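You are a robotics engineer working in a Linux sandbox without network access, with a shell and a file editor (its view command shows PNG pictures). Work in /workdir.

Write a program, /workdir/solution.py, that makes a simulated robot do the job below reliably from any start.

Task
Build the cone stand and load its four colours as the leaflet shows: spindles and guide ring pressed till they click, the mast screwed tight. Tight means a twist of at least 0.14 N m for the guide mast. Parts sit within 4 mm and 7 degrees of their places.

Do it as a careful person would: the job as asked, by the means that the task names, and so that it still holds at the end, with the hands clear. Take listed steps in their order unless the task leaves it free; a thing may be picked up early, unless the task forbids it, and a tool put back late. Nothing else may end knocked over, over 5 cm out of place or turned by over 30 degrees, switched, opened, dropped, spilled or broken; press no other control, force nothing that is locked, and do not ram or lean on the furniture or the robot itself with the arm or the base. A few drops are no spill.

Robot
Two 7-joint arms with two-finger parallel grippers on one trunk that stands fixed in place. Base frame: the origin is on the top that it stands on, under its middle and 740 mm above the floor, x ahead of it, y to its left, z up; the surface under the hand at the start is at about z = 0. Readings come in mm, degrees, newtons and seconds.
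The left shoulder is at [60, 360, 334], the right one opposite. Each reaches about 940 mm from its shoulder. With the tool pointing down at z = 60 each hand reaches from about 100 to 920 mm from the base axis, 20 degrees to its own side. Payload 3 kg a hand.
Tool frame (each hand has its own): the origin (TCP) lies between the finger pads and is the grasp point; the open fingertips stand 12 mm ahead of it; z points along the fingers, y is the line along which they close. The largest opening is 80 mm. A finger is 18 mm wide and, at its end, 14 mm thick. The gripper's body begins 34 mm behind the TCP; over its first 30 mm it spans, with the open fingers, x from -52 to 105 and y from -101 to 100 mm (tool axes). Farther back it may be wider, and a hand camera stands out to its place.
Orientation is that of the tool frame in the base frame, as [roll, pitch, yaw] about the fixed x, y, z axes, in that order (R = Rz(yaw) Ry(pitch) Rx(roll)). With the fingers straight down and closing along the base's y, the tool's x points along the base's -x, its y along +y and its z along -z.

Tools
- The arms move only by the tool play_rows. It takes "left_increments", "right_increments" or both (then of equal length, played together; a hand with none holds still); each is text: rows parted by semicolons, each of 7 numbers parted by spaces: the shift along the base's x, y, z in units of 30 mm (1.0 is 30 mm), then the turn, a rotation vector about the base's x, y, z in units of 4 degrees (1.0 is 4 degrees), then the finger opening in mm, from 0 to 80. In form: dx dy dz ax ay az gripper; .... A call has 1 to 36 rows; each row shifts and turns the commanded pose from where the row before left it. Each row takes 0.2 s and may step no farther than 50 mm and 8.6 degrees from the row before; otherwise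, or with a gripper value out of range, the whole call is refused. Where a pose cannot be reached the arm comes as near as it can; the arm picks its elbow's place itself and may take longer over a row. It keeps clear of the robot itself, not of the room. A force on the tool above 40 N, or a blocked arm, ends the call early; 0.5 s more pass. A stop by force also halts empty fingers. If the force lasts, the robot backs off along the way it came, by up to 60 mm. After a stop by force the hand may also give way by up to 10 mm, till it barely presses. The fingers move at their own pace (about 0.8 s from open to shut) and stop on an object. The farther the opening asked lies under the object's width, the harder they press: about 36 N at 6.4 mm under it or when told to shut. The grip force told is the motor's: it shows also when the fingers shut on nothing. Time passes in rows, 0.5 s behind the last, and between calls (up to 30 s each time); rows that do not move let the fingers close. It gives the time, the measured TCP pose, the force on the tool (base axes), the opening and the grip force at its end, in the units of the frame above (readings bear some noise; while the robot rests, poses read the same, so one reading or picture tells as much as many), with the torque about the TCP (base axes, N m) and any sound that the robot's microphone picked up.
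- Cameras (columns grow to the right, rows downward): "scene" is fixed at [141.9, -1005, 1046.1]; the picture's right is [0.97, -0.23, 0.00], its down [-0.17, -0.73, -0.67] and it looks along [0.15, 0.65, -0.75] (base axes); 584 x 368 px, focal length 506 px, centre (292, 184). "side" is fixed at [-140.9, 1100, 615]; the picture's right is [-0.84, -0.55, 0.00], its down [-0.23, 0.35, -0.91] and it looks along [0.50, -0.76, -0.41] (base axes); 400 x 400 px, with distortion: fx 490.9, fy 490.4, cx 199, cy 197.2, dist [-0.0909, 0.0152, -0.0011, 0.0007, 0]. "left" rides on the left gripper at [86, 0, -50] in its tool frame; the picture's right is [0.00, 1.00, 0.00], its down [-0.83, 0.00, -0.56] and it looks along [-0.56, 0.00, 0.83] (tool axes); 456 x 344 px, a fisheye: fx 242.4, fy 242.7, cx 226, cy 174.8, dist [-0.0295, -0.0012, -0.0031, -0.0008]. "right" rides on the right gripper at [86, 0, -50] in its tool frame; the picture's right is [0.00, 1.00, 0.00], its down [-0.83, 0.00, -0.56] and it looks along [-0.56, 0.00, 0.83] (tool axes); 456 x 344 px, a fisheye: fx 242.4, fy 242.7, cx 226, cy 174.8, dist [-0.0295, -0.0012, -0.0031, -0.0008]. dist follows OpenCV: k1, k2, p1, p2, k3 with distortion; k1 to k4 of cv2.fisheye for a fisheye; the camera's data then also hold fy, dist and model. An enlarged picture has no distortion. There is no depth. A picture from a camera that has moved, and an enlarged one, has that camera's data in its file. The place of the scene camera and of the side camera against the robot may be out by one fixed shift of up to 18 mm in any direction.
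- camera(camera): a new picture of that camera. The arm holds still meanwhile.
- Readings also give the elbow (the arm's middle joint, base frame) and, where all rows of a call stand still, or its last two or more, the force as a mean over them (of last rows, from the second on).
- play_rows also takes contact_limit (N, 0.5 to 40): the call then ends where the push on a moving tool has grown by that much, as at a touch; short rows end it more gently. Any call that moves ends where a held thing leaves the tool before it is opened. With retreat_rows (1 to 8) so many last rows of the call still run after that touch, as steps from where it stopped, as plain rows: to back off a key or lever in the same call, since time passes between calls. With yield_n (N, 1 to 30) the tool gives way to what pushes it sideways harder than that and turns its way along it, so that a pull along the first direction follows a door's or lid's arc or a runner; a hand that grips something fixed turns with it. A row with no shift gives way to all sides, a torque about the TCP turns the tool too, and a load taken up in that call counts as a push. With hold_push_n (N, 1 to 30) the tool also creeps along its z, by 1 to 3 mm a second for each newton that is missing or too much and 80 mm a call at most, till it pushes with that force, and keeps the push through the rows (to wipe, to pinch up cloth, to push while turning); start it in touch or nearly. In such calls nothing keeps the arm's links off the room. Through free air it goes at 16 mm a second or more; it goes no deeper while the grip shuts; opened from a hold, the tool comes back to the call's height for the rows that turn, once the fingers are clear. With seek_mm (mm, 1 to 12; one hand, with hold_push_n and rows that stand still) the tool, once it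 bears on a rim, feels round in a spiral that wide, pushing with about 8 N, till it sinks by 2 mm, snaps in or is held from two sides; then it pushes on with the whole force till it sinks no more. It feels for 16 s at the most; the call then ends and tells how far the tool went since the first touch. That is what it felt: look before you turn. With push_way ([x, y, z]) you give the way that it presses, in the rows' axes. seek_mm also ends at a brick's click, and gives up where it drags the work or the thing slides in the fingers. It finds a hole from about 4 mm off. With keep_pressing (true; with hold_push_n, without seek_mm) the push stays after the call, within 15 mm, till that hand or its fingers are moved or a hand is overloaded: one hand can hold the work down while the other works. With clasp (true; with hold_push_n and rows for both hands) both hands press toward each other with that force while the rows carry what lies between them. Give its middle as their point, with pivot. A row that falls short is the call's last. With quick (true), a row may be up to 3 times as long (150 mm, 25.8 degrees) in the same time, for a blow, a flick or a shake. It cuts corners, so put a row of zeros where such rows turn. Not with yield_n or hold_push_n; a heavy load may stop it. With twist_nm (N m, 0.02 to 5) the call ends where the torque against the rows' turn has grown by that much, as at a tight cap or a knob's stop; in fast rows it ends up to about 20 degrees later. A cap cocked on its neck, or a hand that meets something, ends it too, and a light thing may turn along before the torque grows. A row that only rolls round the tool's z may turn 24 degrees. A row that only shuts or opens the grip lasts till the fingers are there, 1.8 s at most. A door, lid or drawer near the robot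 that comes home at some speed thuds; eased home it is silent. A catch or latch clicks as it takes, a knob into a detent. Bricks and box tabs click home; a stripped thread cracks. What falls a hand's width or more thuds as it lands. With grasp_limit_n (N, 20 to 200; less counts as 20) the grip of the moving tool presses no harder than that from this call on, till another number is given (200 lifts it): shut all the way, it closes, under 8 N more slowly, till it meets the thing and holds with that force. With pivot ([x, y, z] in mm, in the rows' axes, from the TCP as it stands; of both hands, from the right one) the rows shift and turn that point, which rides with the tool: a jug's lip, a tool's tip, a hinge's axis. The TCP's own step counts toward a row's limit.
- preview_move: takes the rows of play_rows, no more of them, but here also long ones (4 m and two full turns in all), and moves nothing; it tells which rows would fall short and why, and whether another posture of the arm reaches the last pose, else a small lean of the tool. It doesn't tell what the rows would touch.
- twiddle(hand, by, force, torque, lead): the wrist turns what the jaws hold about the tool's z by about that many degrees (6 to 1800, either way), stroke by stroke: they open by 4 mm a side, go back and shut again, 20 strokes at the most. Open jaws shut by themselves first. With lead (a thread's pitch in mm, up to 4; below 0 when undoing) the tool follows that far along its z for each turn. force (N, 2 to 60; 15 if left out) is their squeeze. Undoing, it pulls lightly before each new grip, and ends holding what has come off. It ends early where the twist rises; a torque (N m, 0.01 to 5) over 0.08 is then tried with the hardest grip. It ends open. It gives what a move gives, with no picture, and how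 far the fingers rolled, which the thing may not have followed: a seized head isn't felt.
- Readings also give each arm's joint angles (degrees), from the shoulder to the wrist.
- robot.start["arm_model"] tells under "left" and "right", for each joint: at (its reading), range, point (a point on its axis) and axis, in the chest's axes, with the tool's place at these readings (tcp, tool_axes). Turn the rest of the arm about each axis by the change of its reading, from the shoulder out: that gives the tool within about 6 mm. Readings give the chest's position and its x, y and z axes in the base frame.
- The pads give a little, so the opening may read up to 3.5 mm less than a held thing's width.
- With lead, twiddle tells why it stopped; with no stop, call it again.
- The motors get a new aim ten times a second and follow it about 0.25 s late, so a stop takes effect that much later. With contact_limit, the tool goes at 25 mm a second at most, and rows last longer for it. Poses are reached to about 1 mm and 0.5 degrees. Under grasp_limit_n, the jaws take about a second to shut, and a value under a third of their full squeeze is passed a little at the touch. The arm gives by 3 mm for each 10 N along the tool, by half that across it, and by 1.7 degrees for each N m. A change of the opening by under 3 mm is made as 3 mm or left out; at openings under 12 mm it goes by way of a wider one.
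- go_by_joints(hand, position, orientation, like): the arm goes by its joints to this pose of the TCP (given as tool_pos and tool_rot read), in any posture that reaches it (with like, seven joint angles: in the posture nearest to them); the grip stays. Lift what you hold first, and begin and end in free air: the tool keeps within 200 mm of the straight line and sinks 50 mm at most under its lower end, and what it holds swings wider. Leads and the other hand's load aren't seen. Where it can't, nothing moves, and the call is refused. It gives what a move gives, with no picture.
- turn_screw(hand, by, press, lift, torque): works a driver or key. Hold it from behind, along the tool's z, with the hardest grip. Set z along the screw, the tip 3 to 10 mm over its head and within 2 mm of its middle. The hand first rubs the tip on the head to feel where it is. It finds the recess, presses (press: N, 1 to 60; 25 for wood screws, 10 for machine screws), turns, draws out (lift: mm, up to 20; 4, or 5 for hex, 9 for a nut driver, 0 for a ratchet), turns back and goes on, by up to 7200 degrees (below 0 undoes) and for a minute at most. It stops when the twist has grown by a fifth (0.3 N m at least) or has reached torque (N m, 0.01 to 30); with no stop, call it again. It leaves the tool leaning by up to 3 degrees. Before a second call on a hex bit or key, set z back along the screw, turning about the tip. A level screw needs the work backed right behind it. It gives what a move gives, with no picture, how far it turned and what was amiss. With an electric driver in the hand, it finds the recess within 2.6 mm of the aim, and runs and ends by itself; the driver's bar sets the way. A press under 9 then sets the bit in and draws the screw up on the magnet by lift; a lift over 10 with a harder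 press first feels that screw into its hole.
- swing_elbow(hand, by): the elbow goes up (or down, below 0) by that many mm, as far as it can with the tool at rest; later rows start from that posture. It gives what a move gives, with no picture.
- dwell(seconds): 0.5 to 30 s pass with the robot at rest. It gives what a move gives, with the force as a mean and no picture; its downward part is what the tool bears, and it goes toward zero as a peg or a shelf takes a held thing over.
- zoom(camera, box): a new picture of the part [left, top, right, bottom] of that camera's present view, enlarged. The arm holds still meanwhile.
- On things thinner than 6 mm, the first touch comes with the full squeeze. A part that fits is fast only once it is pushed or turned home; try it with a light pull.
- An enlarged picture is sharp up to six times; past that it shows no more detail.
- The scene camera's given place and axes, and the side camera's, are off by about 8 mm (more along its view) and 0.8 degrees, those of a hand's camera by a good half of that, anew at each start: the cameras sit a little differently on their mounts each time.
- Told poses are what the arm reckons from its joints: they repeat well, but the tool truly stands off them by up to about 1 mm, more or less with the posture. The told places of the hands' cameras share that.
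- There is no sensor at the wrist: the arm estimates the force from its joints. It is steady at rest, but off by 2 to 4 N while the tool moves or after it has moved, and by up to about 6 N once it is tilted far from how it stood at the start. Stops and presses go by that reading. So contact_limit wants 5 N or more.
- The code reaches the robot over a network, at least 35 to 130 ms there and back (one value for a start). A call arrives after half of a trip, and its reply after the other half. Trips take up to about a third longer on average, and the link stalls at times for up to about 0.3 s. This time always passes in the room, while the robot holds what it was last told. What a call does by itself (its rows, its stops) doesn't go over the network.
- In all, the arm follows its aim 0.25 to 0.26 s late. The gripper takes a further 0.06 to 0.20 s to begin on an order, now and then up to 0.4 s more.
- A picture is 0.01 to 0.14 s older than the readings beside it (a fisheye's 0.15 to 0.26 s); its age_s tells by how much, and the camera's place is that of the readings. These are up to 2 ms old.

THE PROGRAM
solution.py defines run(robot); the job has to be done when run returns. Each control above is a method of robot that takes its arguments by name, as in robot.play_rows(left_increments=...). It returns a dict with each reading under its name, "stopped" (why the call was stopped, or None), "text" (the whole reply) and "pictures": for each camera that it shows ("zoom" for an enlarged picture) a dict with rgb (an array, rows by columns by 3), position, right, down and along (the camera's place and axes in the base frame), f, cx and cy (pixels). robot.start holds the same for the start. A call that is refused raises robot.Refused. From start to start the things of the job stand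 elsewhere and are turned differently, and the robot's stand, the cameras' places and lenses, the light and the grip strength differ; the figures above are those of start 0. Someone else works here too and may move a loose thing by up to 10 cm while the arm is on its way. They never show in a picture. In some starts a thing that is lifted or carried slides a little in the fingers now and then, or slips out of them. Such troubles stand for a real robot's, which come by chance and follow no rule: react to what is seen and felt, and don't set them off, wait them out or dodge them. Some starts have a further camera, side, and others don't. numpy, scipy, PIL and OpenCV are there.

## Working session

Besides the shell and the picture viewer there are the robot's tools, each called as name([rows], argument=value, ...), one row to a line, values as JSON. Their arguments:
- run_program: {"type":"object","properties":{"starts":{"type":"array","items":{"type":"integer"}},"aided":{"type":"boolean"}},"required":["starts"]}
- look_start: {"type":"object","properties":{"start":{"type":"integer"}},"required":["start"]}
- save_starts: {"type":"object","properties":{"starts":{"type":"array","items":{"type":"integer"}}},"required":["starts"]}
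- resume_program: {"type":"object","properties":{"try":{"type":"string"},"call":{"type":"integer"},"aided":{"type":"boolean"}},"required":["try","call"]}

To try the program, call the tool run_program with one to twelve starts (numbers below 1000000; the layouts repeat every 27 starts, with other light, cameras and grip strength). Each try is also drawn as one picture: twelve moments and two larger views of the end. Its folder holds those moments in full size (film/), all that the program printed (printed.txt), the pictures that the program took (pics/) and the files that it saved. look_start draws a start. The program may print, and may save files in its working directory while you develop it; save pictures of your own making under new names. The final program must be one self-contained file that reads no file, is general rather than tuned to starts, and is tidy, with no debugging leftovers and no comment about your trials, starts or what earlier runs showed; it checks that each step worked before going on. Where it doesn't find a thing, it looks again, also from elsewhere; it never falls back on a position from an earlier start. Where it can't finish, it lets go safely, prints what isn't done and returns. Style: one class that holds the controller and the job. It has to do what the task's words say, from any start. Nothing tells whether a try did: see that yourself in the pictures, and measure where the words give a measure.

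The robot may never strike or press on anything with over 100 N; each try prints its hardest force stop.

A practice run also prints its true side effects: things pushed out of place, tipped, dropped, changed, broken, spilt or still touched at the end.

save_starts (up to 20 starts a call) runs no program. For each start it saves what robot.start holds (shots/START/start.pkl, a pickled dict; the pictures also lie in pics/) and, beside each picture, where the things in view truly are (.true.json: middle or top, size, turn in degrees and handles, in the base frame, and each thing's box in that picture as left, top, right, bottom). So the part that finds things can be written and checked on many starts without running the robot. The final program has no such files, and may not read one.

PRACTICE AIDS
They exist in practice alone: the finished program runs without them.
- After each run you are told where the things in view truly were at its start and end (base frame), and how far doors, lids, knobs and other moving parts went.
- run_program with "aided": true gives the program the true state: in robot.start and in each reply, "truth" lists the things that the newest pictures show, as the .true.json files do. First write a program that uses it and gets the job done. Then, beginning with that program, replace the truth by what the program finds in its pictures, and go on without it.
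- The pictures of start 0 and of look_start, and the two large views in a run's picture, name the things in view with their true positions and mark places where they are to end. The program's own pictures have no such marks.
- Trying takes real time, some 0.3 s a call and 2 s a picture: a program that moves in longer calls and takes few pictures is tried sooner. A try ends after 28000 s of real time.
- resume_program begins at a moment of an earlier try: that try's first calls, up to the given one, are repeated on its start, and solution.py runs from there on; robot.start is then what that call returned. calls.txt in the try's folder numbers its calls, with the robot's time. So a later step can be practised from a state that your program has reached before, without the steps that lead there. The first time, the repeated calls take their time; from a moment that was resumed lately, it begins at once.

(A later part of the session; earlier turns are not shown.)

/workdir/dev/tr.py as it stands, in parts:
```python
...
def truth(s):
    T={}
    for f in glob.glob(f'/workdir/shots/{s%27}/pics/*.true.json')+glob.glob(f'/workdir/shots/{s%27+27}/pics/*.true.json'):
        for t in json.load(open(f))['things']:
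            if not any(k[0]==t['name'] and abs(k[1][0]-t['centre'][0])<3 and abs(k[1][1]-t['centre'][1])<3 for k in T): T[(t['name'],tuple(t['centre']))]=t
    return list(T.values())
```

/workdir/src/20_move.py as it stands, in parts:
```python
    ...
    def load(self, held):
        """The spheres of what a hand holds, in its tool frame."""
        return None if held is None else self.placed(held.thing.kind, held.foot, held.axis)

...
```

```bash
cd /workdir; cat src/10_arm.py
```

```text
    # ------------------------------------------------------------------ readings and kinematics

    def call(self, name, **arguments):
        reply = getattr(self.robot, name)(**arguments)
        self.state.update({key: value for key, value in reply.items() if key != "pictures"})
        return reply

    def measured(self, hand):
        """The tool's place and axes as read."""
        turn = Rotation.from_euler("xyz", self.state[hand + "_tool_rot"], degrees=True)
        return np.array(self.state[hand + "_tool_pos"], float), turn.as_matrix()

    def pose(self, hand):
        place, turn = self.measured(hand)
        heading = self.bearing(turn[:, 1]) + 90
        lean = np.degrees(np.arctan2(turn[2, 0], -turn[2, 2]))
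        return np.array([*place, heading, lean])

    def joints(self, hand):
        return np.array(self.state[hand + "_joint angles"], float)

    def describe_arm(self, hand):
        model, chest = self.state["arm_model"][hand], np.array(self.state["chest position"])
        axis = self.unit(np.array(model["axis"], float))
        cross = np.array([np.cross(np.eye(3), a) for a in axis])
        place, turn = self.measured(hand)
        picture = self.state["pictures"][hand]
        view = np.array([picture["right"], picture["down"], picture["along"]]).T
        return SimpleNamespace(
            at=np.array(model["at"]), limits=np.array(model["range"]), point=np.array(model["point"]) + chest,
            axis=axis, cross=cross, cross2=cross @ cross, tcp=np.array(model["tcp"]) + chest,
            tool=Rotation.from_matrix(np.array(model["tool_axes"]).T).as_matrix(), side=np.sign(axis[0, 2]),
            foot=(np.array(model["point"][0]) + chest) * [1, 1, 0], aim=(place, turn), opening=80.0,
            held=None, facing=None, lens=picture, mount=(turn.T @ (picture["position"] - place), turn.T @ view),
            camera_error=np.zeros(6), white=None)

    def forward(self, hand, angles):
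        """The tool's place and axes, and a point and the direction of each joint's axis."""
        arm = self.arms[hand]
        change = np.radians(angles - arm.at)[:, None, None]
        turns = np.eye(3) + np.sin(change) * arm.cross + (1 - np.cos(change)) * arm.cross2
        turn, shift, points, axes = np.eye(3), np.zeros(3), [], []
        for point, axis, step in zip(arm.point, arm.axis, turns):
            points.append(turn @ point + shift)
            axes.append(turn @ axis)
            turn = turn @ step
            shift = points[-1] - turn @ point
        return turn @ arm.tcp + shift, turn @ arm.tool, np.array(points), np.array(axes)

    def wrist_roll(self, hand, pose):
        """The last joint's angle at a pose, with the arm in an upright plane."""
        arm = self.arms[hand]
        middle = arm.limits[6].mean()
        return middle + self.wrap(arm.side * (self.bearing(pose[:3] - arm.foot) + 180 - pose[3]) - middle)

    def solve(self, hand, pose, seed=None):
        """Joint angles for a pose, near the seed or else with the elbow up; None if there are none."""
        arm, goal = self.arms[hand], self.axes(pose)
        freedom = np.ones(7)
        if seed is None:
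            reach = np.linalg.norm((pose[:3] - arm.foot)[:2])
            seed = [arm.side * self.bearing(pose[:3] - arm.foot), reach / 14 - 15, 0, 215 - reach / 5.5, 0, 45,
                    self.wrist_roll(hand, pose)]
            freedom[2] = 0.15
        angles = np.array(seed, float)
        for _ in range(30):
            place, turn, points, axes = self.forward(hand, angles)
            error = np.r_[(pose[:3] - place) / 300, np.cross(turn.T, goal.T).sum(0) / 2]
            if np.linalg.norm(error) < 2e-3:
                inside = np.all(angles > arm.limits[:, 0] + 2) and np.all(angles < arm.limits[:, 1] - 2)
                return angles if inside and angles[3] > 36 else None
            jacobian = np.vstack([np.cross(axes, place - points).T / 300, axes.T]) * freedom
            step = freedom * (jacobian.T @ np.linalg.solve(jacobian @ jacobian.T + 5e-4 * np.eye(6), error))
            angles = angles + np.degrees(step) * min(1.0, 0.4 / np.abs(step).max())
        return None

    # ------------------------------------------------------------------ clearance

    @staticmethod
    def beads(start, end, radius, gap=None):
        """Spheres (x, y, z, radius) along a line."""
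        start, end = np.asarray(start, float), np.asarray(end, float)
        count = int(np.linalg.norm(end - start) / (gap or 0.8 * radius)) + 2
        return np.c_[np.linspace(start, end, count), np.full(count, radius)]

    @staticmethod
    def shape(kind):
        """Spheres that fill a part, in its own frame."""
        around = np.radians(np.arange(0, 360, 15))
        circle = np.c_[np.cos(around), np.sin(around)]
        if kind == "pad":
            return np.c_[23 * circle, np.full(24, 4.5), np.full(24, 5.5)]
        if kind == "ring":
            rim = np.c_[RING_RADIUS * circle, np.full(24, 3.0), np.full(24, 5.0)]
            return np.vstack([rim, [[0, 0, 14, 14]]])
        heights, radii = {
            "cone": ([22, 40, 58, 76, 90], [29, 25, 24, 23, 14]),
            "spindle": (range(6, 80, 6), [7.5] * 13),
            "mast": ([*range(6, 140, 7), 145, 153, 167], [6] * 20 + [13.5, 13.5, 5])}[kind]
        return np.array([[0, 0, z, r] for z, r in zip(heights, radii)], float)

    def placed(self, kind, foot, axis):
        """The spheres of a part that stands on this foot along this axis."""
        spheres = self.shape(kind)
        return np.c_[foot + spheres[:, :3] @ self.frame_along(axis).T, spheres[:, 3]]

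    def frame_along(self, axis):
        first = self.unit(np.cross(axis, [0, 1, 0] if abs(axis[1]) < 0.8 else [1, 0, 0]))
        return np.array([first, np.cross(axis, first), axis]).T

    def arm_spheres(self, hand, angles):
        """An arm that stands still, with the room that the robot keeps around itself."""
        place, turn, points, axes = self.forward(hand, angles)
        foot, shoulder, elbow, wrist = self.arms[hand].foot, points[1], points[3], points[5]
        return np.vstack([
            self.beads(foot + 20 * UP, foot + [-80, 0, 20], 86), self.beads(foot + 70 * UP, shoulder, 72),
            self.beads(shoulder - 70 * axes[1], shoulder + 70 * axes[1], 74),
            self.beads(foot + 210 * UP, shoulder - 65 * axes[1], 70),
            self.beads(shoulder + 65 * axes[1], (shoulder + points[2]) / 2, 70), self.beads(shoulder, points[2], 74),
            self.beads(elbow - 60 * axes[3], elbow + 60 * axes[3], 76), self.beads(elbow, wrist, 80),
            self.beads(points[6], place, 110)])

    def surroundings(self, hand, without=(), other_angles=None):
        """All that the hand must keep off, as spheres."""
        other = self.other(hand)
        groups = [self.beads([0, 0, 10], [0, 0, 60], 66), self.beads([-90, 0, 108], [52, 0, 108], 46),
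                  self.beads([-3, 0, 115], [-200, 0, 1040], 36), self.beads([720, -700, 500], [720, 700, 500], 70),
                  self.arm_spheres(other, self.joints(other) if other_angles is None else other_angles)]
        for slab, half, top in ((self.plate, (PLATE_HALF, PLATE_HALF), PLATE_TOP), (self.block, BLOCK_HALF, BLOCK_TOP)):
            if slab is not None:
                for y in np.linspace(10 - half[1], half[1] - 10, int(half[1] / 7)):
                    ends = [self.on(slab, (x, y), top - 12) for x in (10 - half[0], half[0] - 10)]
                    groups.append(self.beads(*ends, 12, 14))
        if self.sheet is not None:
            for up in np.arange(0, SHEET_LENGTH + 5, 20):
                groups.append(self.beads(self.on_sheet(self.sheet, -SHEET_WIDTH / 2, up),
                                         self.on_sheet(self.sheet, SHEET_WIDTH / 2, up), 14, 20))
        groups += [self.placed(thing.kind, thing.foot, thing.axis) for thing in self.things
                   if thing.foot is not None and not any(thing is skipped for skipped in without)]
        return np.vstack(groups)

    def on(self, slab, point, height):
        """A point given in the frame of the plate or of the block."""
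        return np.array([slab[0], slab[1], height]) + self.yawed(slab[2])[:, :2] @ np.asarray(point, float)

    def on_sheet(self, sheet, right, up):
        """A point of the leaflet, given from the middle of its lower edge."""
        slant = np.radians(SHEET_SLANT)
        return self.on(sheet, (up * np.sin(slant), -right), up * np.cos(slant))

    def clearance(self, hand, angles, pose, spheres, opening, load=None):
        """The least gap between the arm, with its load (spheres in the tool frame), and these spheres."""
        _, _, points, axes = self.forward(hand, angles)
        place, turn, half = pose[:3], self.axes(pose), opening / 2
        fingers = [[[-9, half, -8], [9, half + 14, 12]], [[-9, -half - 14, -8], [9, -half, 12]],
                   [[-11, half, -34], [11, half + 27, -8]], [[-11, -half - 27, -34], [11, -half, -8]]]
        boxes = np.concatenate([HAND_BOXES, fingers])
        middles, halves = boxes.mean(1), (boxes[:, 1] - boxes[:, 0]) / 2
        lowest = place[2] + middles @ turn[2] - halves @ np.abs(turn[2])
        if lowest.min() < 0.5:
            return lowest.min() - 0.5
        gaps = [lowest[:len(HAND_BOXES)].min()]
        own = self.arms[hand].foot
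        column = np.vstack([self.beads(own + 20 * UP, points[1], 72),
                            self.beads(points[1] - 70 * axes[1], points[1] + 70 * axes[1], 70)])
        near = np.vstack([spheres, column])
        near = near[np.linalg.norm(near[:, :3] - place, axis=1) < 260 + near[:, 3]]
        if len(near):
            local = (near[:, :3] - place) @ turn
            outside = np.maximum(np.abs(local[:, None] - middles) - halves, 0)
            gaps.append((np.linalg.norm(outside, axis=2).min(1) - near[:, 3]).min())
            if load is not None:
                apart = np.linalg.norm(local[:, None] - load[:, :3], axis=2) - load[:, 3]
                gaps.append((apart.min(1) - near[:, 3]).min())
        elbow, wrist, sideways = points[3], points[5], axes[5]
        middle = (elbow + wrist) / 2
        links = [(place - 105 * turn[:, 2], place - 140 * turn[:, 2], 34),
                 (place - 145 * turn[:, 2], place - 215 * turn[:, 2], 47), (points[6], wrist, 52),
                 (wrist, wrist + 55 * sideways, 56), (wrist + 70 * sideways, middle + 70 * sideways, 46),
                 (middle, elbow, 64), (elbow - 55 * axes[3], elbow + 55 * axes[3], 62), (points[2], points[1], 62)]
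        for start, end, radius in links:
            along = end - start
            share = np.clip((spheres[:, :3] - start) @ along / (along @ along), 0, 1)
            apart = np.linalg.norm(spheres[:, :3] - start - share[:, None] * along, axis=1)
            gaps += [(apart - spheres[:, 3]).min() - radius, min(start[2], end[2]) - radius]
        return min(gaps)

    def sweep(self, hand, poses, angles, spheres, opening, load=None):
        """The least clearance along these poses and the joint angles at their end (None: out of reach)."""
        least = np.inf
        for pose in poses:
            angles = self.solve(hand, pose, angles)
            if angles is None:
                return -np.inf, None
            least = min(least, self.clearance(hand, angles, pose, spheres, opening, load))
        return least, angles
```

```bash
cd /workdir; cat src/20_move.py; cat dev/collect_body.py; cat dev/geo.py dev/mont.py dev/tr.py
```

```text
    # ------------------------------------------------------------------ motion

    @staticmethod
    def other(hand):
        return HANDS[1 - HANDS.index(hand)]

    def between(self, hand, start, end, shares, swing):
        """Poses on a straight leg, or on a swing round the arm's own axis that the wrist can follow."""
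        shares = np.asarray(shares, float)[:, None]
        if not swing:
            return start + shares * np.r_[end[:3] - start[:3], self.wrap(end[3] - start[3]), end[4] - start[4]]
        arm = self.arms[hand]
        first, last = (np.array([np.linalg.norm((p[:3] - arm.foot)[:2]), self.bearing(p[:3] - arm.foot), p[2],
                                 self.wrist_roll(hand, p), p[4]]) for p in (start, end))
        reach, bearing, height, roll, lean = (first + shares * (last - first)).T
        return np.c_[arm.foot[0] + reach * np.cos(np.radians(bearing)), arm.foot[1] + reach * np.sin(np.radians(bearing)),
                     height, bearing + 180 - arm.side * roll, lean]

    def steps_needed(self, hand, start, end, swing, shift, turn):
        change = np.diff(self.between(hand, start, end, np.linspace(0, 1, 9), swing), axis=0)
        return 8 * max(np.linalg.norm(change[:, :3], axis=1).max() / shift,
                       np.linalg.norm(change[:, 3:], axis=1).max() / turn)

    def rows(self, hand, rows, **options):
        """Plays rows of (shift, rotation vector), minding the commanded pose."""
        arm = self.arms[hand]
        text = ";".join(" ".join("%.5f" % value for value in (*(shift / 30), *(turn / 4), arm.opening))
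                        for shift, turn in rows)
        reply = self.call("play_rows", **{hand + "_increments": text}, **options)
        place, axes = arm.aim
        for shift, turn in rows:
            place, axes = place + shift, Rotation.from_rotvec(turn, degrees=True).as_matrix() @ axes
        now = self.measured(hand)
        followed = np.linalg.norm(now[0] - place) < 2 and np.abs(now[1] - axes).max() < 0.03
        arm.aim = (place, axes) if followed and not reply["stopped"] and "hold_push_n" not in options else now
        if reply["stopped"] and "left the tool" in reply["stopped"]:
            self.lose(hand)
        return reply

    def rest(self, hand, count=1, **options):
        return self.rows(hand, [(np.zeros(3), np.zeros(3))] * count, **options)

    def set_opening(self, hand, opening):
        self.arms[hand].opening = float(np.clip(opening, 0, 80))
        self.rest(hand)

    def leg(self, hand, goal, swing=False, speed=40.0, **options):
        """One eased move to a pose. Unless a touch is expected, it has to get there."""
        arm, start = self.arms[hand], self.pose(hand)
        start[:3] = arm.aim[0]
        needed = self.steps_needed(hand, start, goal, swing, speed, 7.0)
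        count = int(np.ceil(needed)) + 1
        if count > 2 and "contact_limit" not in options:
            pace = np.minimum(np.minimum(np.arange(1, count + 2), np.arange(count + 1, 0, -1)) / 2.5, 1)
        else:
            pace = np.ones(count)
        poses = self.between(hand, start, goal, np.cumsum(pace) / pace.sum(), swing)
        skew = Rotation.from_matrix(arm.aim[1] @ self.axes(start).T).as_rotvec()
        place, axes = arm.aim
        rows = []
        for number, pose in enumerate(poses, 1):
            turned = Rotation.from_rotvec(skew * (1 - number / len(poses))).as_matrix() @ self.axes(pose)
            rows.append((pose[:3] - place, Rotation.from_matrix(turned @ axes.T).as_rotvec(degrees=True)))
            place, axes = pose[:3], turned
        for first in range(0, len(rows), MAX_ROWS):
            reply = self.rows(hand, rows[first:first + MAX_ROWS], **options)
            if reply["stopped"]:
                break
        if "contact_limit" not in options and not self.arrived(hand, goal):
            raise self.Trouble("the %s hand did not get to its pose" % hand)
        return reply

    def arrived(self, hand, goal):
        place, axes = self.measured(hand)
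        return np.linalg.norm(place - goal[:3]) < 4 and np.abs(axes - self.axes(goal)).max() < 0.05

    def stand_off(self, hand, pose, height):
        """The pose at this height, drawn away from the other arm's column if that is near."""
        result = pose.copy()
        result[2] = height
        away = (pose[:3] - self.arms[self.other(hand)].foot)[:2]
        short = 290 - np.linalg.norm(away)
        if short > 0 and height > pose[2] + 60:
            toward_own = (self.arms[hand].foot - pose[:3])[:2]
            result[:2] += short * self.unit(self.unit(away) + self.unit(toward_own))
        return result

    def route(self, hand, start, angles, goal, spheres, load=None):
        """The lowest clear way over the loose things: its legs (pose, swing) and the joint angles at its end."""
        arm, hang = self.arms[hand], 15.0
        if load is not None:
            hang = max((load[:, 3] - load[:, :3] @ self.axes(pose)[2]).max() for pose in (start, goal))
        lowest = CARRY_FLOOR + hang + (60 if load is None else 0)
        if np.linalg.norm((goal - start)[:2]) < 15 and abs(self.wrap(goal[3] - start[3])) < 20:
            gap, end = self.sweep(hand, self.between(hand, start, goal, np.linspace(0.25, 1, 4), False), angles,
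                                  spheres, arm.opening, load)
            if gap > 2:
                return [(goal, False)], end
        best = None
        for height in np.arange(max(lowest, min(start[2], goal[2])), 470, 30.0):
            if height < max(start[2], goal[2]) - 100:
                continue
            over_start = self.stand_off(hand, start, max(height, start[2]))
            over_goal = self.stand_off(hand, goal, max(height, goal[2]))
            legs = [(over_start, False), (over_goal, True), (goal, False)]
            if np.any(over_goal[:2] != goal[:2]):
                legs.insert(2, (self.raised(goal, 30), False))
            if np.any(over_start[:2] != start[:2]):
                legs.insert(0, (self.raised(start, 30), False))
            here, end, slack, used = start, angles, np.inf, []
            for pose, swing in legs:
                needed = self.steps_needed(hand, here, pose, swing, 22.0, 10.0)
                if needed > 0.05:
                    shares = np.linspace(0, 1, int(needed) + 2)[1:]
                    gap, end = self.sweep(hand, self.between(hand, here, pose, shares, swing), end, spheres,
                                          arm.opening, load)
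                    slack = min(slack, gap - 12 if swing else gap - 1)
                    used.append((pose, swing))
                    if end is None:
                        break
                here = pose
            if slack > 0:
                return used, end
            if slack > -6 and (best is None or slack > best[0]):
                best = (slack, used, end)
        return best[1:] if best else (None, None)

    def travel(self, hand, goal):
        """Takes a hand, and what it holds, to a pose by a clear way."""
        arm = self.arms[hand]
        self.unpark(hand)
        load = self.load(arm.held)
        spheres = self.surroundings(hand)
        legs, _ = self.route(hand, self.pose(hand), self.joints(hand), goal, spheres, load)
        if legs is None and load is None:
            self.withdraw(hand)
            legs, _ = self.route(hand, self.pose(hand), self.joints(hand), goal, spheres)
        if legs is None:
            raise self.Trouble("there is no clear way for the %s hand" % hand)
        for pose, swing in legs:
            self.leg(hand, pose, swing, 42.0 if load is None else 30.0)
            if swing and load is None:
                self.straighten(hand)

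    def load(self, held):
        """The spheres of what a hand holds, in its tool frame."""
        return None if held is None else self.placed(held.thing.kind, held.foot, held.axis)

    def by_joints(self, hand, angles, place, axes):
        self.call("go_by_joints", hand=hand, position=[float(v) for v in place], like=[float(v) for v in angles],
                  orientation=Rotation.from_matrix(axes).as_euler("xyz", degrees=True).tolist())
        self.arms[hand].aim = self.measured(hand)

    def straighten(self, hand):
        """Brings an elbow that has wandered sideways back up, in free air."""
        pose = self.raised(self.pose(hand), 15)
        angles = self.solve(hand, pose)
        if angles is None or np.abs(angles - self.joints(hand)).max() < 20:
            return
        if self.clearance(hand, angles, pose, self.surroundings(hand), self.arms[hand].opening) > 15:
            try:
                self.by_joints(hand, angles, pose[:3], self.axes(pose))
            except self.robot.Refused:
                pass

    def home(self, hand, bearing=0.0):
        """A pose high over the table, in easy reach, at this bearing outward from the arm's axis."""
        arm = self.arms[hand]
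        direction = -arm.side * bearing
        return np.array([*(arm.foot + self.yawed(direction) @ [460, 0, 370]), direction + 180, 0.0])

    def withdraw(self, hand):
        """Lifts the hand out of where it is and takes it home."""
        pose = self.pose(hand)
        if pose[2] < 300:
            self.leg(hand, self.raised(pose, 30), contact_limit=15)
            over = self.stand_off(hand, pose, 300.0)
            while self.solve(hand, over, self.joints(hand)) is None and np.linalg.norm(over[:2] - [350, 0]) > 30:
                over[:2] += 25 * self.unit(np.array([350, 0]) - over[:2])
            self.leg(hand, over)
        self.leg(hand, self.home(hand), swing=True)
        self.straighten(hand)

    def parked_angles(self, hand, point):
        """The idle posture: hand swung outward, the shoulder's narrow side facing the point."""
        arm = self.arms[hand]
        facing = float(np.clip(arm.side * self.bearing(point - arm.foot), -30, 70))
        if arm.facing is not None and (abs(facing - arm.facing) < 8 or np.linalg.norm((point - arm.foot)[:2]) > 380):
            facing = arm.facing
        return np.array([facing, -12, -75 - facing, 112, 0, 70, 0])

    def park(self, hand, point):
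        """Gets an arm out of the way of work at this point."""
        arm = self.arms[hand]
        angles = self.parked_angles(hand, point)
        if arm.facing is None:
            self.travel(hand, self.home(hand, 75))
        if arm.facing != angles[0]:
            self.by_joints(hand, angles, *self.forward(hand, angles)[:2])
            arm.facing = angles[0]

    def unpark(self, hand):
        arm = self.arms[hand]
        if arm.facing is not None:
            pose = self.home(hand, 75)
            self.by_joints(hand, self.solve(hand, pose), pose[:3], self.axes(pose))
            arm.facing = None

    def lose(self, hand): pass
    def shoot(self, hand, point, radius):
        arm=self.arms[hand]; place,turn=self.measured(hand); L=arm.lens
        c=place+turn@arm.mount[0]; V=turn@arm.mount[1]; q=(point-c)@V
        r=np.hypot(q[0],q[1]); th=np.arctan2(r,q[2]); u=np.array([L['cx'],L['cy']])+L['f']*th*(1+L['dist'][0]*th**2)*q[:2]/r
        h=max(38,L['f']*np.arctan(radius/np.linalg.norm(q)))
        box=[int(max(0,u[0]-h)),int(max(0,u[1]-h)),int(min(456,u[0]+h)),int(min(344,u[1]+h))]
        return self.call('zoom',camera=hand,box=box)['pictures']['zoom']
    def keep(self,tag,hand,pic,**k):
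        self.data.append(dict(tag=tag,hand=hand,pic=pic,tool=self.measured(hand),**k))
    def collect(self):
        import pickle
        self.data=[]; T=self.state['truth']
        for h in HANDS:
            p=self.pose(h); self.leg(h,np.array([min(p[0],440),p[1],360,180,0.]))
        for h in HANDS:
            self.leg(h,np.array([380,-240*self.arms[h].side,340,180,20.]),True)
        for h in HANDS:
            r=self.call('camera',camera=h); self.keep('survey',h,r['pictures'][h]); T=T+r['truth']
        U=[]
        for t in T:
            if not any(u['name']==t['name'] and u['centre']==t['centre'] for u in U): U.append(t)
        g=lambda n:[t for t in U if n in t['name']]
        b=g('base')[0]; self.plate=np.array([*b['centre'][:2],b['yaw']+90])
        if g('leaflet'):
            l=g('leaflet')[0]; a=l['yaw']+90; self.sheet=np.array([*(l['centre'][:2]-96*self.yawed(a)[:2,0]),a])
        for n,k in (('mast','mast'),('cone spindle','spindle'),('pad','pad'),('embroidery cone','cone'),('guide ring','ring')):
            for t in g(n): self.things.append(SimpleNamespace(kind=k,foot=np.array([*t['centre'][:2],t['foot_top_z'][0]]),axis=UP))
        for h in HANDS[::-1]:
            self.park(self.other(h),np.array([350,0,0]))
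            s=self.arms[h].side
            for dx,dy,z,roll,lean in ((0,0,250,0,25),(-20,40,190,85,0),(30,-30,190,0,0),(-20,-40,190,-90,0),(0,20,190,-180,0),(10,0,150,-45,10)):
                p=np.array([self.plate[0]+dx,self.plate[1]+dy,z,0,lean]); p[3]=self.bearing(p[:3]-self.arms[h].foot)+180-s*roll
                if lean==25: self.travel(h,p)
                else: self.leg(h,p,True)
                self.keep('calib',h,self.shoot(h,self.on(self.plate,(0,0),15),105))
                print(h,self.joints(h).round(),self.solve(h,p).round())
        h='right'
        self.travel(h,np.array([400,-100,300,180,0.]))
        self.keep('sheet',h,self.call('camera',camera=h)['pictures'][h])
        if self.sheet is not None: self.keep('panel',h,self.shoot(h,self.on_sheet(self.sheet,*PANEL_MIDDLE),80))
        for kind in ('mast','spindle','pad','cone','ring'):
            for t in [t for t in self.things if t.kind==kind]:
                top=PARTS[kind]['outline'][-1][1]; done=False
                for lean in (0,12,24):
                    for az in (180,135,225,90,270,45,315,0):
                        p=np.array([*t.foot[:2],t.foot[2]+top+45,az,lean]); q=self.solve(h,p)
                        if q is not None and self.clearance(h,q,p,self.surroundings(h),80)>8:
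                            try: self.travel(h,p)
                            except self.Trouble as e: print(kind,p,e,self.state['text'][-200:]); continue
                            self.keep('hover',h,self.shoot(h,t.foot+UP*(top/2 if kind!='mast' else 145),{'mast':45,'spindle':55,'pad':50,'cone':75,'ring':90}[kind]),kind=kind,foot=t.foot)
                            done=True; break
                    if done: break
        pickle.dump(dict(data=self.data,truth=U,start={k:v for k,v in self.robot.start.items()}),open('data.pkl','wb'))

def run(robot):
    ConeStand(robot).collect()
import json,numpy as np,cv2
def load(f):
    d=json.load(open(f+'.json')); d={k:(np.array(v) if isinstance(v,list) else v) for k,v in d.items()}; d['rgb']=cv2.imread(f+'.png')[:,:,::-1]; return d
def proj(pic,P):
    q=(P-pic['position'])@np.array([pic['right'],pic['down'],pic['along']]).T
    if pic.get('model')=='fisheye':
        r=np.hypot(q[:,0],q[:,1]); th=np.arctan2(r,q[:,2]); k=pic['dist']
        td=th*(1+k[0]*th**2+k[1]*th**4+k[2]*th**6+k[3]*th**8)
        return np.c_[pic['cx']+pic['f']*td*q[:,0]/r,pic['cy']+pic['fy']*td*q[:,1]/r]
    return np.c_[pic['cx']+pic['f']*q[:,0]/q[:,2],pic['cy']+pic['f']*q[:,1]/q[:,2]]
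def rect(pic,o,ex,ey,xr,yr,s,grid=10):
    xs=np.arange(xr[0],xr[1],1/s); ys=np.arange(yr[1],yr[0],-1/s)
    X,Y=np.meshgrid(xs,ys); P=np.array(o)+X[...,None]*np.array(ex)+Y[...,None]*np.array(ey)
    u=proj(pic,P.reshape(-1,3)).reshape(*X.shape,2).astype(np.float32)
    im=cv2.remap(np.ascontiguousarray(pic['rgb'][:,:,::-1]),u[...,0],u[...,1],cv2.INTER_CUBIC)
    im=(255*(im/255.)**0.7).astype(np.uint8)
    if grid:
        ov=im.copy()
        for x in range(int(np.ceil(xr[0]/grid))*grid,int(xr[1]),grid):
            c=int((x-xr[0])*s); cv2.line(ov,(c,0),(c,im.shape[0]),(0,0,255),1); cv2.putText(im,str(x),(c+1,10),0,.33,(0,255,255))
        for y in range(int(np.ceil(yr[0]/grid))*grid,int(yr[1]),grid):
            c=int((yr[1]-y)*s); cv2.line(ov,(0,c),(im.shape[1],c),(0,0,255),1); cv2.putText(im,str(y),(0,c-1),0,.33,(0,255,255))
        im=cv2.addWeighted(im,.72,ov,.28,0)
    return im
def hcat(ims):
    H=max(i.shape[0] for i in ims); return np.hstack([cv2.copyMakeBorder(i,0,H-i.shape[0],0,4,0) for i in ims])
import sys,cv2,glob,numpy as np,os
# usage: mont.py out cols size files...
out,cols,size=sys.argv[1],int(sys.argv[2]),int(sys.argv[3]); ims=[]
for f in sys.argv[4:]:
    i=cv2.imread(f); k=size/max(i.shape[:2]); i=cv2.resize(i,None,fx=k,fy=k,interpolation=cv2.INTER_AREA if k<1 else cv2.INTER_CUBIC)
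    if os.environ.get('ROT'): i=cv2.rotate(i,cv2.ROTATE_180)
    if os.environ.get('GAM'): i=(255*(i/255.)**float(os.environ['GAM'])).astype(np.uint8)
    i=i.copy(); cv2.putText(i,os.path.basename(f)[:-4],(3,14),0,0.5,(0,0,255),1); ims.append(i)
H=max(i.shape[0] for i in ims); W=max(i.shape[1] for i in ims)
ims=[cv2.copyMakeBorder(i,0,H-i.shape[0],0,W-i.shape[1],0) for i in ims]
while len(ims)%cols: ims.append(ims[0]*0)
cv2.imwrite(out,np.vstack([np.hstack(ims[r:r+cols]) for r in range(0,len(ims),cols)]))
import json,glob
def truth(s):
    T={}
    for f in glob.glob(f'/workdir/shots/{s%27}/pics/*.true.json')+glob.glob(f'/workdir/shots/{s%27+27}/pics/*.true.json'):
        for t in json.load(open(f))['things']:
            if not any(k[0]==t['name'] and abs(k[1][0]-t['centre'][0])<3 and abs(k[1][1]-t['centre'][1])<3 for k in T): T[(t['name'],tuple(t['centre']))]=t
    return list(T.values())
```

```bash
cd /workdir; ls runs/014_start1 runs/014_start1/pics | head -80; cat runs/014_start1/printed.txt | cut -c1-200; python -c "
import pickle
d=pickle.load(open('runs/014_start1/data.pkl','rb'))
for t in d['truth']: print(t)
for e in d['data']: print(e['tag'],e['hand'],e.get('kind'),e['pic']['rgb'].shape,round(e['pic']['f']))
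print(d['data'][2]['pic'].keys())
"
```

```text
runs/014_start1:
calls.txt
data.pkl
film
film.png
pics
printed.txt
solution.py

runs/014_start1/pics:
000_left.json
000_left.png
000_right.json
000_right.png
000_scene.json
000_scene.png
000_side.json
000_side.png
006_right.json
006_right.png
007_left.json
007_left.png
015_zoom.json
015_zoom.png
018_zoom.json
018_zoom.png
020_zoom.json
020_zoom.png
023_zoom.json
023_zoom.png
025_zoom.json
025_zoom.png
028_zoom.json
028_zoom.png
039_zoom.json
039_zoom.png
042_zoom.json
042_zoom.png
044_zoom.json
044_zoom.png
047_zoom.json
047_zoom.png
049_zoom.json
049_zoom.png
052_zoom.json
052_zoom.png
056_right.json
056_right.png
057_zoom.json
057_zoom.png
059_zoom.json
059_zoom.png
064_zoom.json
064_zoom.png
071_zoom.json
071_zoom.png
077_zoom.json
077_zoom.png
083_zoom.json
083_zoom.png
089_zoom.json
089_zoom.png
098_zoom.json
098_zoom.png
104_zoom.json
104_zoom.png
113_zoom.json
113_zoom.png
117_zoom.json
117_zoom.png
122_zoom.json
122_zoom.png
left [ 16.   0.  36. 126.  -0.  79.   0.] [ 52.   1.  -0. 127.   0.  77.  -0.]
left [ 10. -17.  44. 157.  20.  37.  71.] [ 51. -13.   0. 157.   0.  36.  85.]
left [ 13.   1.  38. 142.  -1.  38.   0.] [ 51.   1.   0. 142.   0.  38.  -0.]
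left [ 19.  -3.  39. 146.   4.  37. -93.] [ 57.  -3.   0. 146.   0.  37. -90.]
left [  24.   -9.   27.  152.    7.   37. -185.] [  50.   -8.    0.  152.    0.   36. -180.]
left [ 16.   5.  37. 144. -14.  41. -32.] [ 53.   3.  -0. 144. -11.  41. -35.]
right [ 49.   6.   6. 121.  -0.  78.   1.] [ 55.   6.  -0. 121.   0.  78.   0.]
right [ 51.   2.   8. 140.  -0.  38.  86.] [ 60.   2.  -0. 139.   0.  38.  85.]
right [ 45.  -2.   5. 145.   0.  37.  -0.] [ 50.  -2.  -0. 145.   0.  37.   0.]
right [ 51.  -8.   4. 152.   1.  37. -90.] [ 54.  -8.  -0. 152.   0.  36. -90.]
right [  53.    1.    3.  140.   -0.   38. -180.] [  56.    1.   -0.  141.    0.   38. -180.]
right [ 61.   8.  -5. 138.  -9.  42. -36.] [ 56.   8.  -0. 138. -10.  42. -35.]
pad [381. 422.  54.  45.  24.] there is no clear way for the right hand  0.1
right_joint angles: [0.1, -17.6, 0.0, 129.7, -0.3, 67.5, 0.4]
right_elbow: [42.9, -360.0, 660.2]
chest position: [0.1, -0.1, 334.1]
chest axes: [[1.0, 0.0, 0.0], [0.0, 1.0, 0.0], [0.0, 0.0, 1.0]]
{'name': 'cone stand base', 'centre': [326.0, 19.0, 8.0], 'size': [190.0, 190.0, 15.0], 'yaw': -71.0, 'tilt': 0, 'foot_top_z': [0.0, 15.0]}
{'name': 'felt pad', 'centre': [298.0, 281.0, 5.0], 'size': [56.0, 56.0, 9.0], 'yaw': -91.0, 'tilt': 0, 'foot_top_z': [0.0, 9.0]}
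{'name': 'red embroidery cone', 'centre': [412.0, -185.0, 50.0], 'size': [56.0, 56.0, 100.0], 'yaw': -106.0, 'tilt': 0, 'foot_top_z': [0.0, 100.0]}
{'name': 'felt pad', 'centre': [278.0, 355.0, 5.0], 'size': [56.0, 56.0, 9.0], 'yaw': -92.0, 'tilt': 0, 'foot_top_z': [0.0, 9.0]}
{'name': 'yellow embroidery cone', 'centre': [190.0, -255.0, 50.0], 'size': [56.0, 56.0, 100.0], 'yaw': -71.0, 'tilt': 0, 'foot_top_z': [0.0, 100.0]}
{'name': 'felt pad', 'centre': [414.0, 297.0, 5.0], 'size': [56.0, 56.0, 9.0], 'yaw': -56.0, 'tilt': 0, 'foot_top_z': [0.0, 9.0]}
{'name': 'green embroidery cone', 'centre': [401.0, -272.0, 50.0], 'size': [56.0, 56.0, 100.0], 'yaw': -78.0, 'tilt': 0, 'foot_top_z': [0.0, 100.0]}
{'name': 'felt pad', 'centre': [381.0, 422.0, 5.0], 'size': [56.0, 56.0, 9.0], 'yaw': -76.0, 'tilt': 0, 'foot_top_z': [0.0, 9.0]}
{'name': 'blue embroidery cone', 'centre': [284.0, -209.0, 50.0], 'size': [56.0, 56.0, 100.0], 'yaw': -93.0, 'tilt': 0, 'foot_top_z': [0.0, 100.0]}
{'name': 'cone spindle', 'centre': [222.0, 191.0, 52.0], 'size': [17.0, 17.0, 84.0], 'yaw': -91.0, 'tilt': 0, 'foot_top_z': [10.0, 94.0]}
{'name': 'cone spindle', 'centre': [272.0, 191.0, 52.0], 'size': [17.0, 17.0, 84.0], 'yaw': -91.0, 'tilt': 0, 'foot_top_z': [10.0, 94.0]}
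{'name': 'cone spindle', 'centre': [322.0, 190.0, 52.0], 'size': [17.0, 17.0, 84.0], 'yaw': -91.0, 'tilt': 0, 'foot_top_z': [10.0, 94.0]}
{'name': 'cone spindle', 'centre': [372.0, 189.0, 52.0], 'size': [17.0, 17.0, 84.0], 'yaw': -91.0, 'tilt': 0, 'foot_top_z': [10.0, 94.0]}
{'name': 'guide mast', 'centre': [422.0, 188.0, 95.0], 'size': [24.0, 24.0, 172.0], 'yaw': -91.0, 'tilt': 0, 'foot_top_z': [9.0, 181.0]}
{'name': 'guide ring', 'centre': [273.0, -391.0, 13.0], 'size': [142.0, 142.0, 26.0], 'yaw': -92.0, 'tilt': 0, 'foot_top_z': [0.0, 26.0]}
{'name': 'cone stand leaflet', 'centre': [592.0, -13.0, 133.0], 'size': [420.0, 193.0, 265.0], 'yaw': -99.0, 'tilt': 0, 'foot_top_z': [0.0, 265.0]}
{'name': 'spindle block', 'centre': [322.0, 190.0, 10.0], 'size': [60.0, 250.0, 20.0], 'yaw': -91.0, 'tilt': 0, 'foot_top_z': [0.0, 20.0]}
survey right None (344, 456, 3) 242
survey left None (344, 456, 3) 242
calib left None (456, 456, 3) 700
calib left None (456, 456, 3) 396
calib left None (456, 456, 3) 382
calib left None (456, 456, 3) 379
calib left None (456, 456, 3) 393
calib left None (456, 456, 3) 404
calib right None (456, 456, 3) 667
calib right None (456, 456, 3) 493
calib right None (456, 456, 3) 425
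calib right None (456, 456, 3) 430
calib right None (456, 456, 3) 462
calib right None (456, 456, 3) 409
sheet right None (344, 456, 3) 242
panel right None (456, 456, 3) 944
hover right mast (456, 456, 3) 720
hover right spindle (456, 456, 3) 634
hover right spindle (456, 456, 3) 634
hover right spindle (456, 456, 3) 634
hover right spindle (456, 456, 3) 639
hover right pad (456, 456, 3) 547
hover right pad (456, 456, 3) 546
hover right pad (456, 456, 3) 545
hover right cone (456, 456, 3) 459
hover right cone (456, 456, 3) 462
hover right cone (456, 456, 3) 493
dict_keys(['position', 'right', 'down', 'along', 'f', 'cx', 'cy', 'age_s', 'rgb'])
```

View /workdir/start0/pics/000_scene.png

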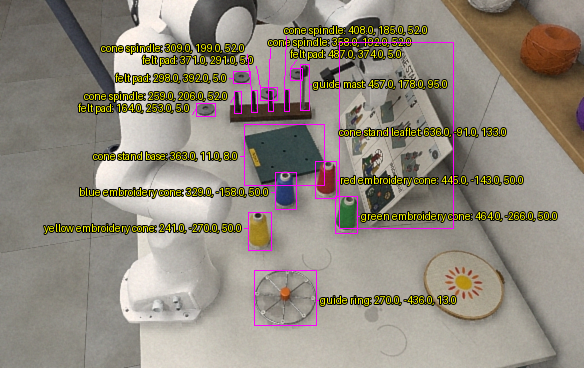

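```bash
cd /workdir; P=runs/014_start1/pics; Q=runs/014_start6/pics; ls $Q | grep png | tr '\n' ' '; python dev/mont.py dev/m0.png 2 760 $P/006_right.png $P/007_left.png $Q/006_right.png $Q/007_left.png; python dev/mont.py dev/m1.png 6 280 $P/0{15,18,20,23,25,28,39,42,44,47,49,52}_zoom.png $P/0{57,59,64,71,77,83,89,98}_zoom.png $P/1{04,13,17,22}_zoom.png
```

```text
000_left.png 000_right.png 000_scene.png 000_side.png 006_right.png 007_left.png 015_zoom.png 018_zoom.png 020_zoom.png 023_zoom.png 025_zoom.png 028_zoom.png 040_zoom.png 043_zoom.png 045_zoom.png 048_zoom.png 050_zoom.png 053_zoom.png 057_right.png 058_zoom.png 060_zoom.png 065_zoom.png 072_zoom.png 078_zoom.png 084_zoom.png 090_zoom.png 101_zoom.png 108_zoom.png 113_zoom.png 117_zoom.png 123_zoom.png 
```

View /workdir/dev/m0.png

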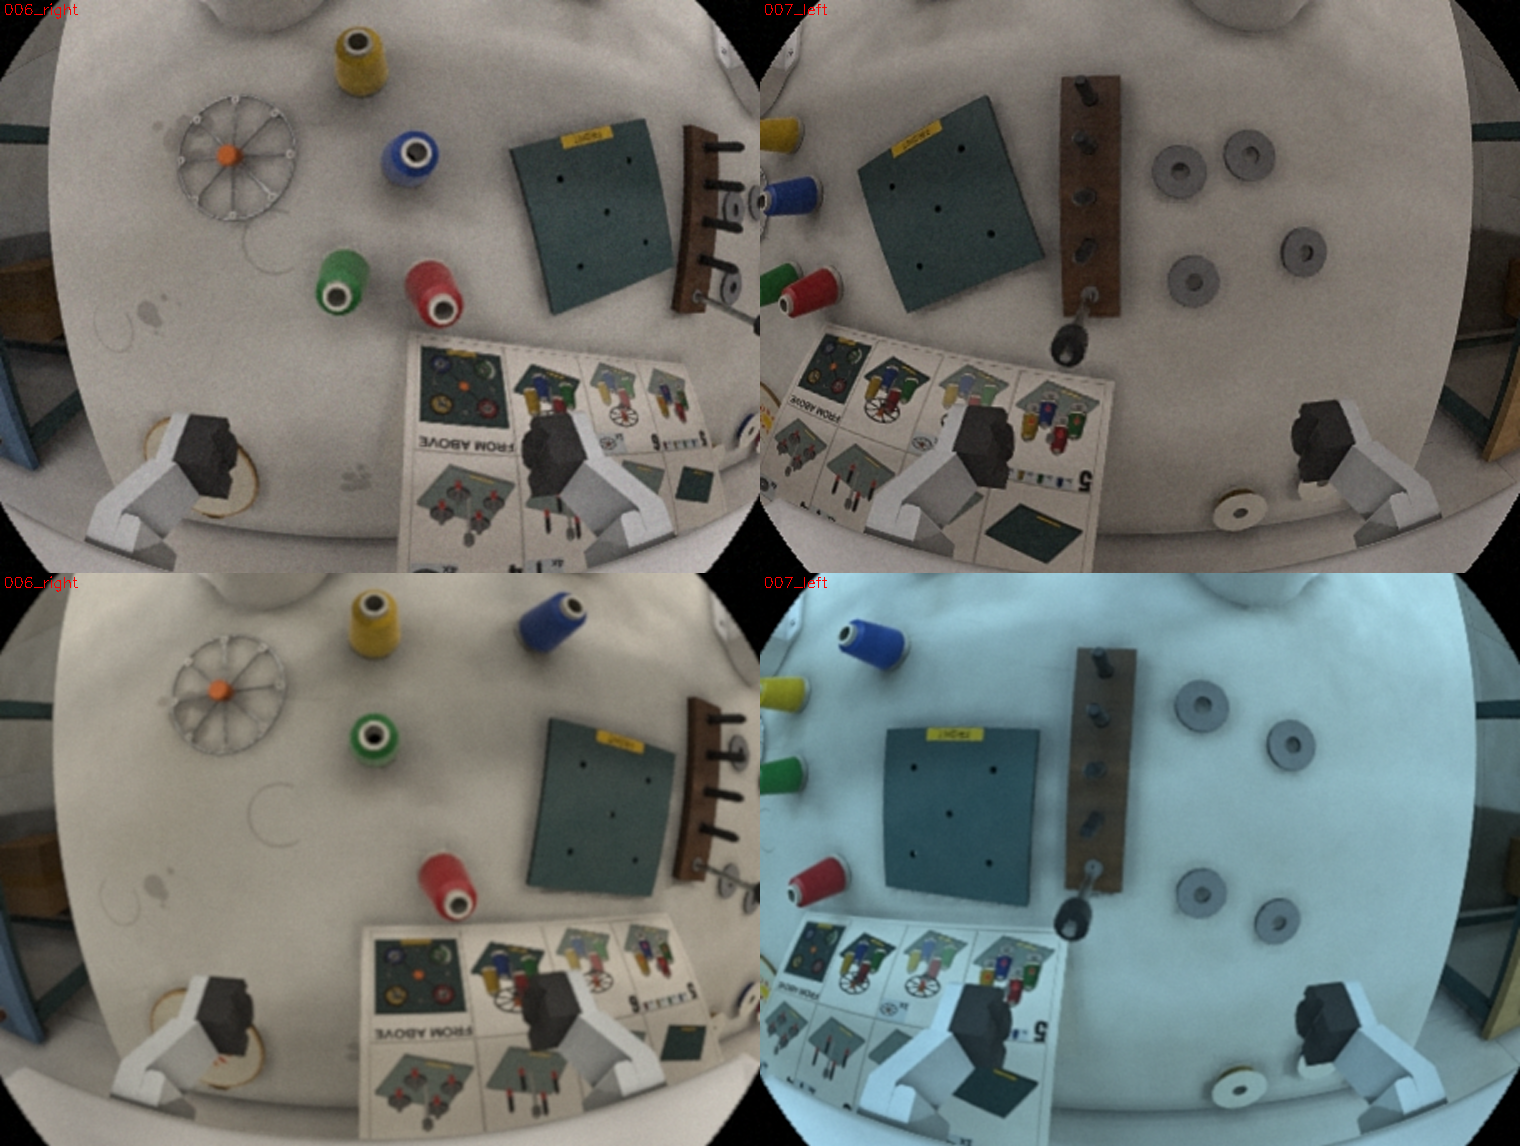

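View /workdir/dev/m1.png

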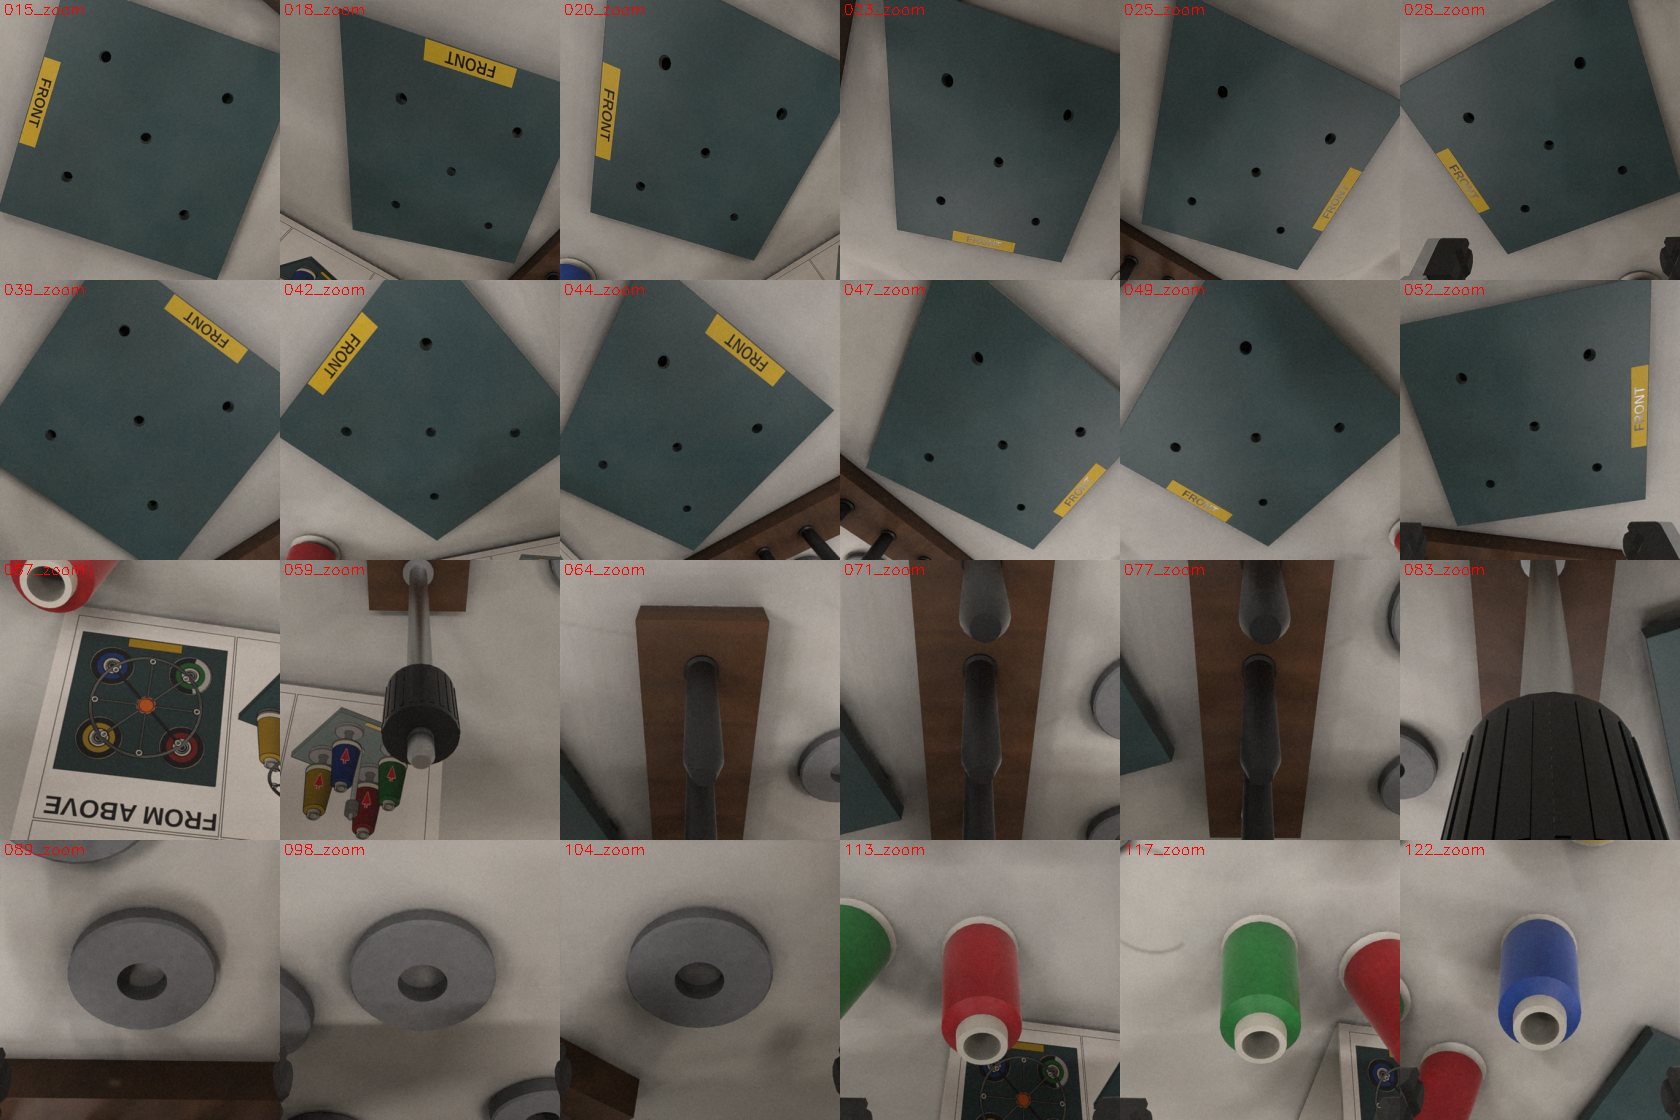

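```bash
cd /workdir; cat > dev/col.py <<'E'
import sys,glob,json,numpy as np,cv2
sys.path.insert(0,'dev')
from geo import *; from tr import truth
out={}
ims=[]
for s in range(40):
    T=truth(s)
    for cam in ('right','left'):
        p=load(f'shots/{s}/pics/000_{cam}')
        im=p['rgb'].astype(np.float32)
        c=im[20:220,80:380].reshape(-1,3); 
        w=np.median(c[c.sum(1)>np.median(c.sum(1))],0)
        if cam=='right' or s<0: ims.append(cv2.resize(p['rgb'][:,:,::-1],(228,172)))
        out.setdefault('white',[]).append(w)
W=np.array(out['white']); print((W/W.mean(1,keepdims=True)).min(0),(W/W.mean(1,keepdims=True)).max(0),W.mean(1).min(),W.mean(1).max())
cv2.imwrite('dev/m0.png',np.vstack([np.hstack(ims[i:i+8]) for i in range(0,40,8)]))
E
python dev/col.py
```

```text
[0.8235294 0.9576923 0.8704663] [1.1268656 1.0588236 1.117647 ] 103.333336 219.66667
```

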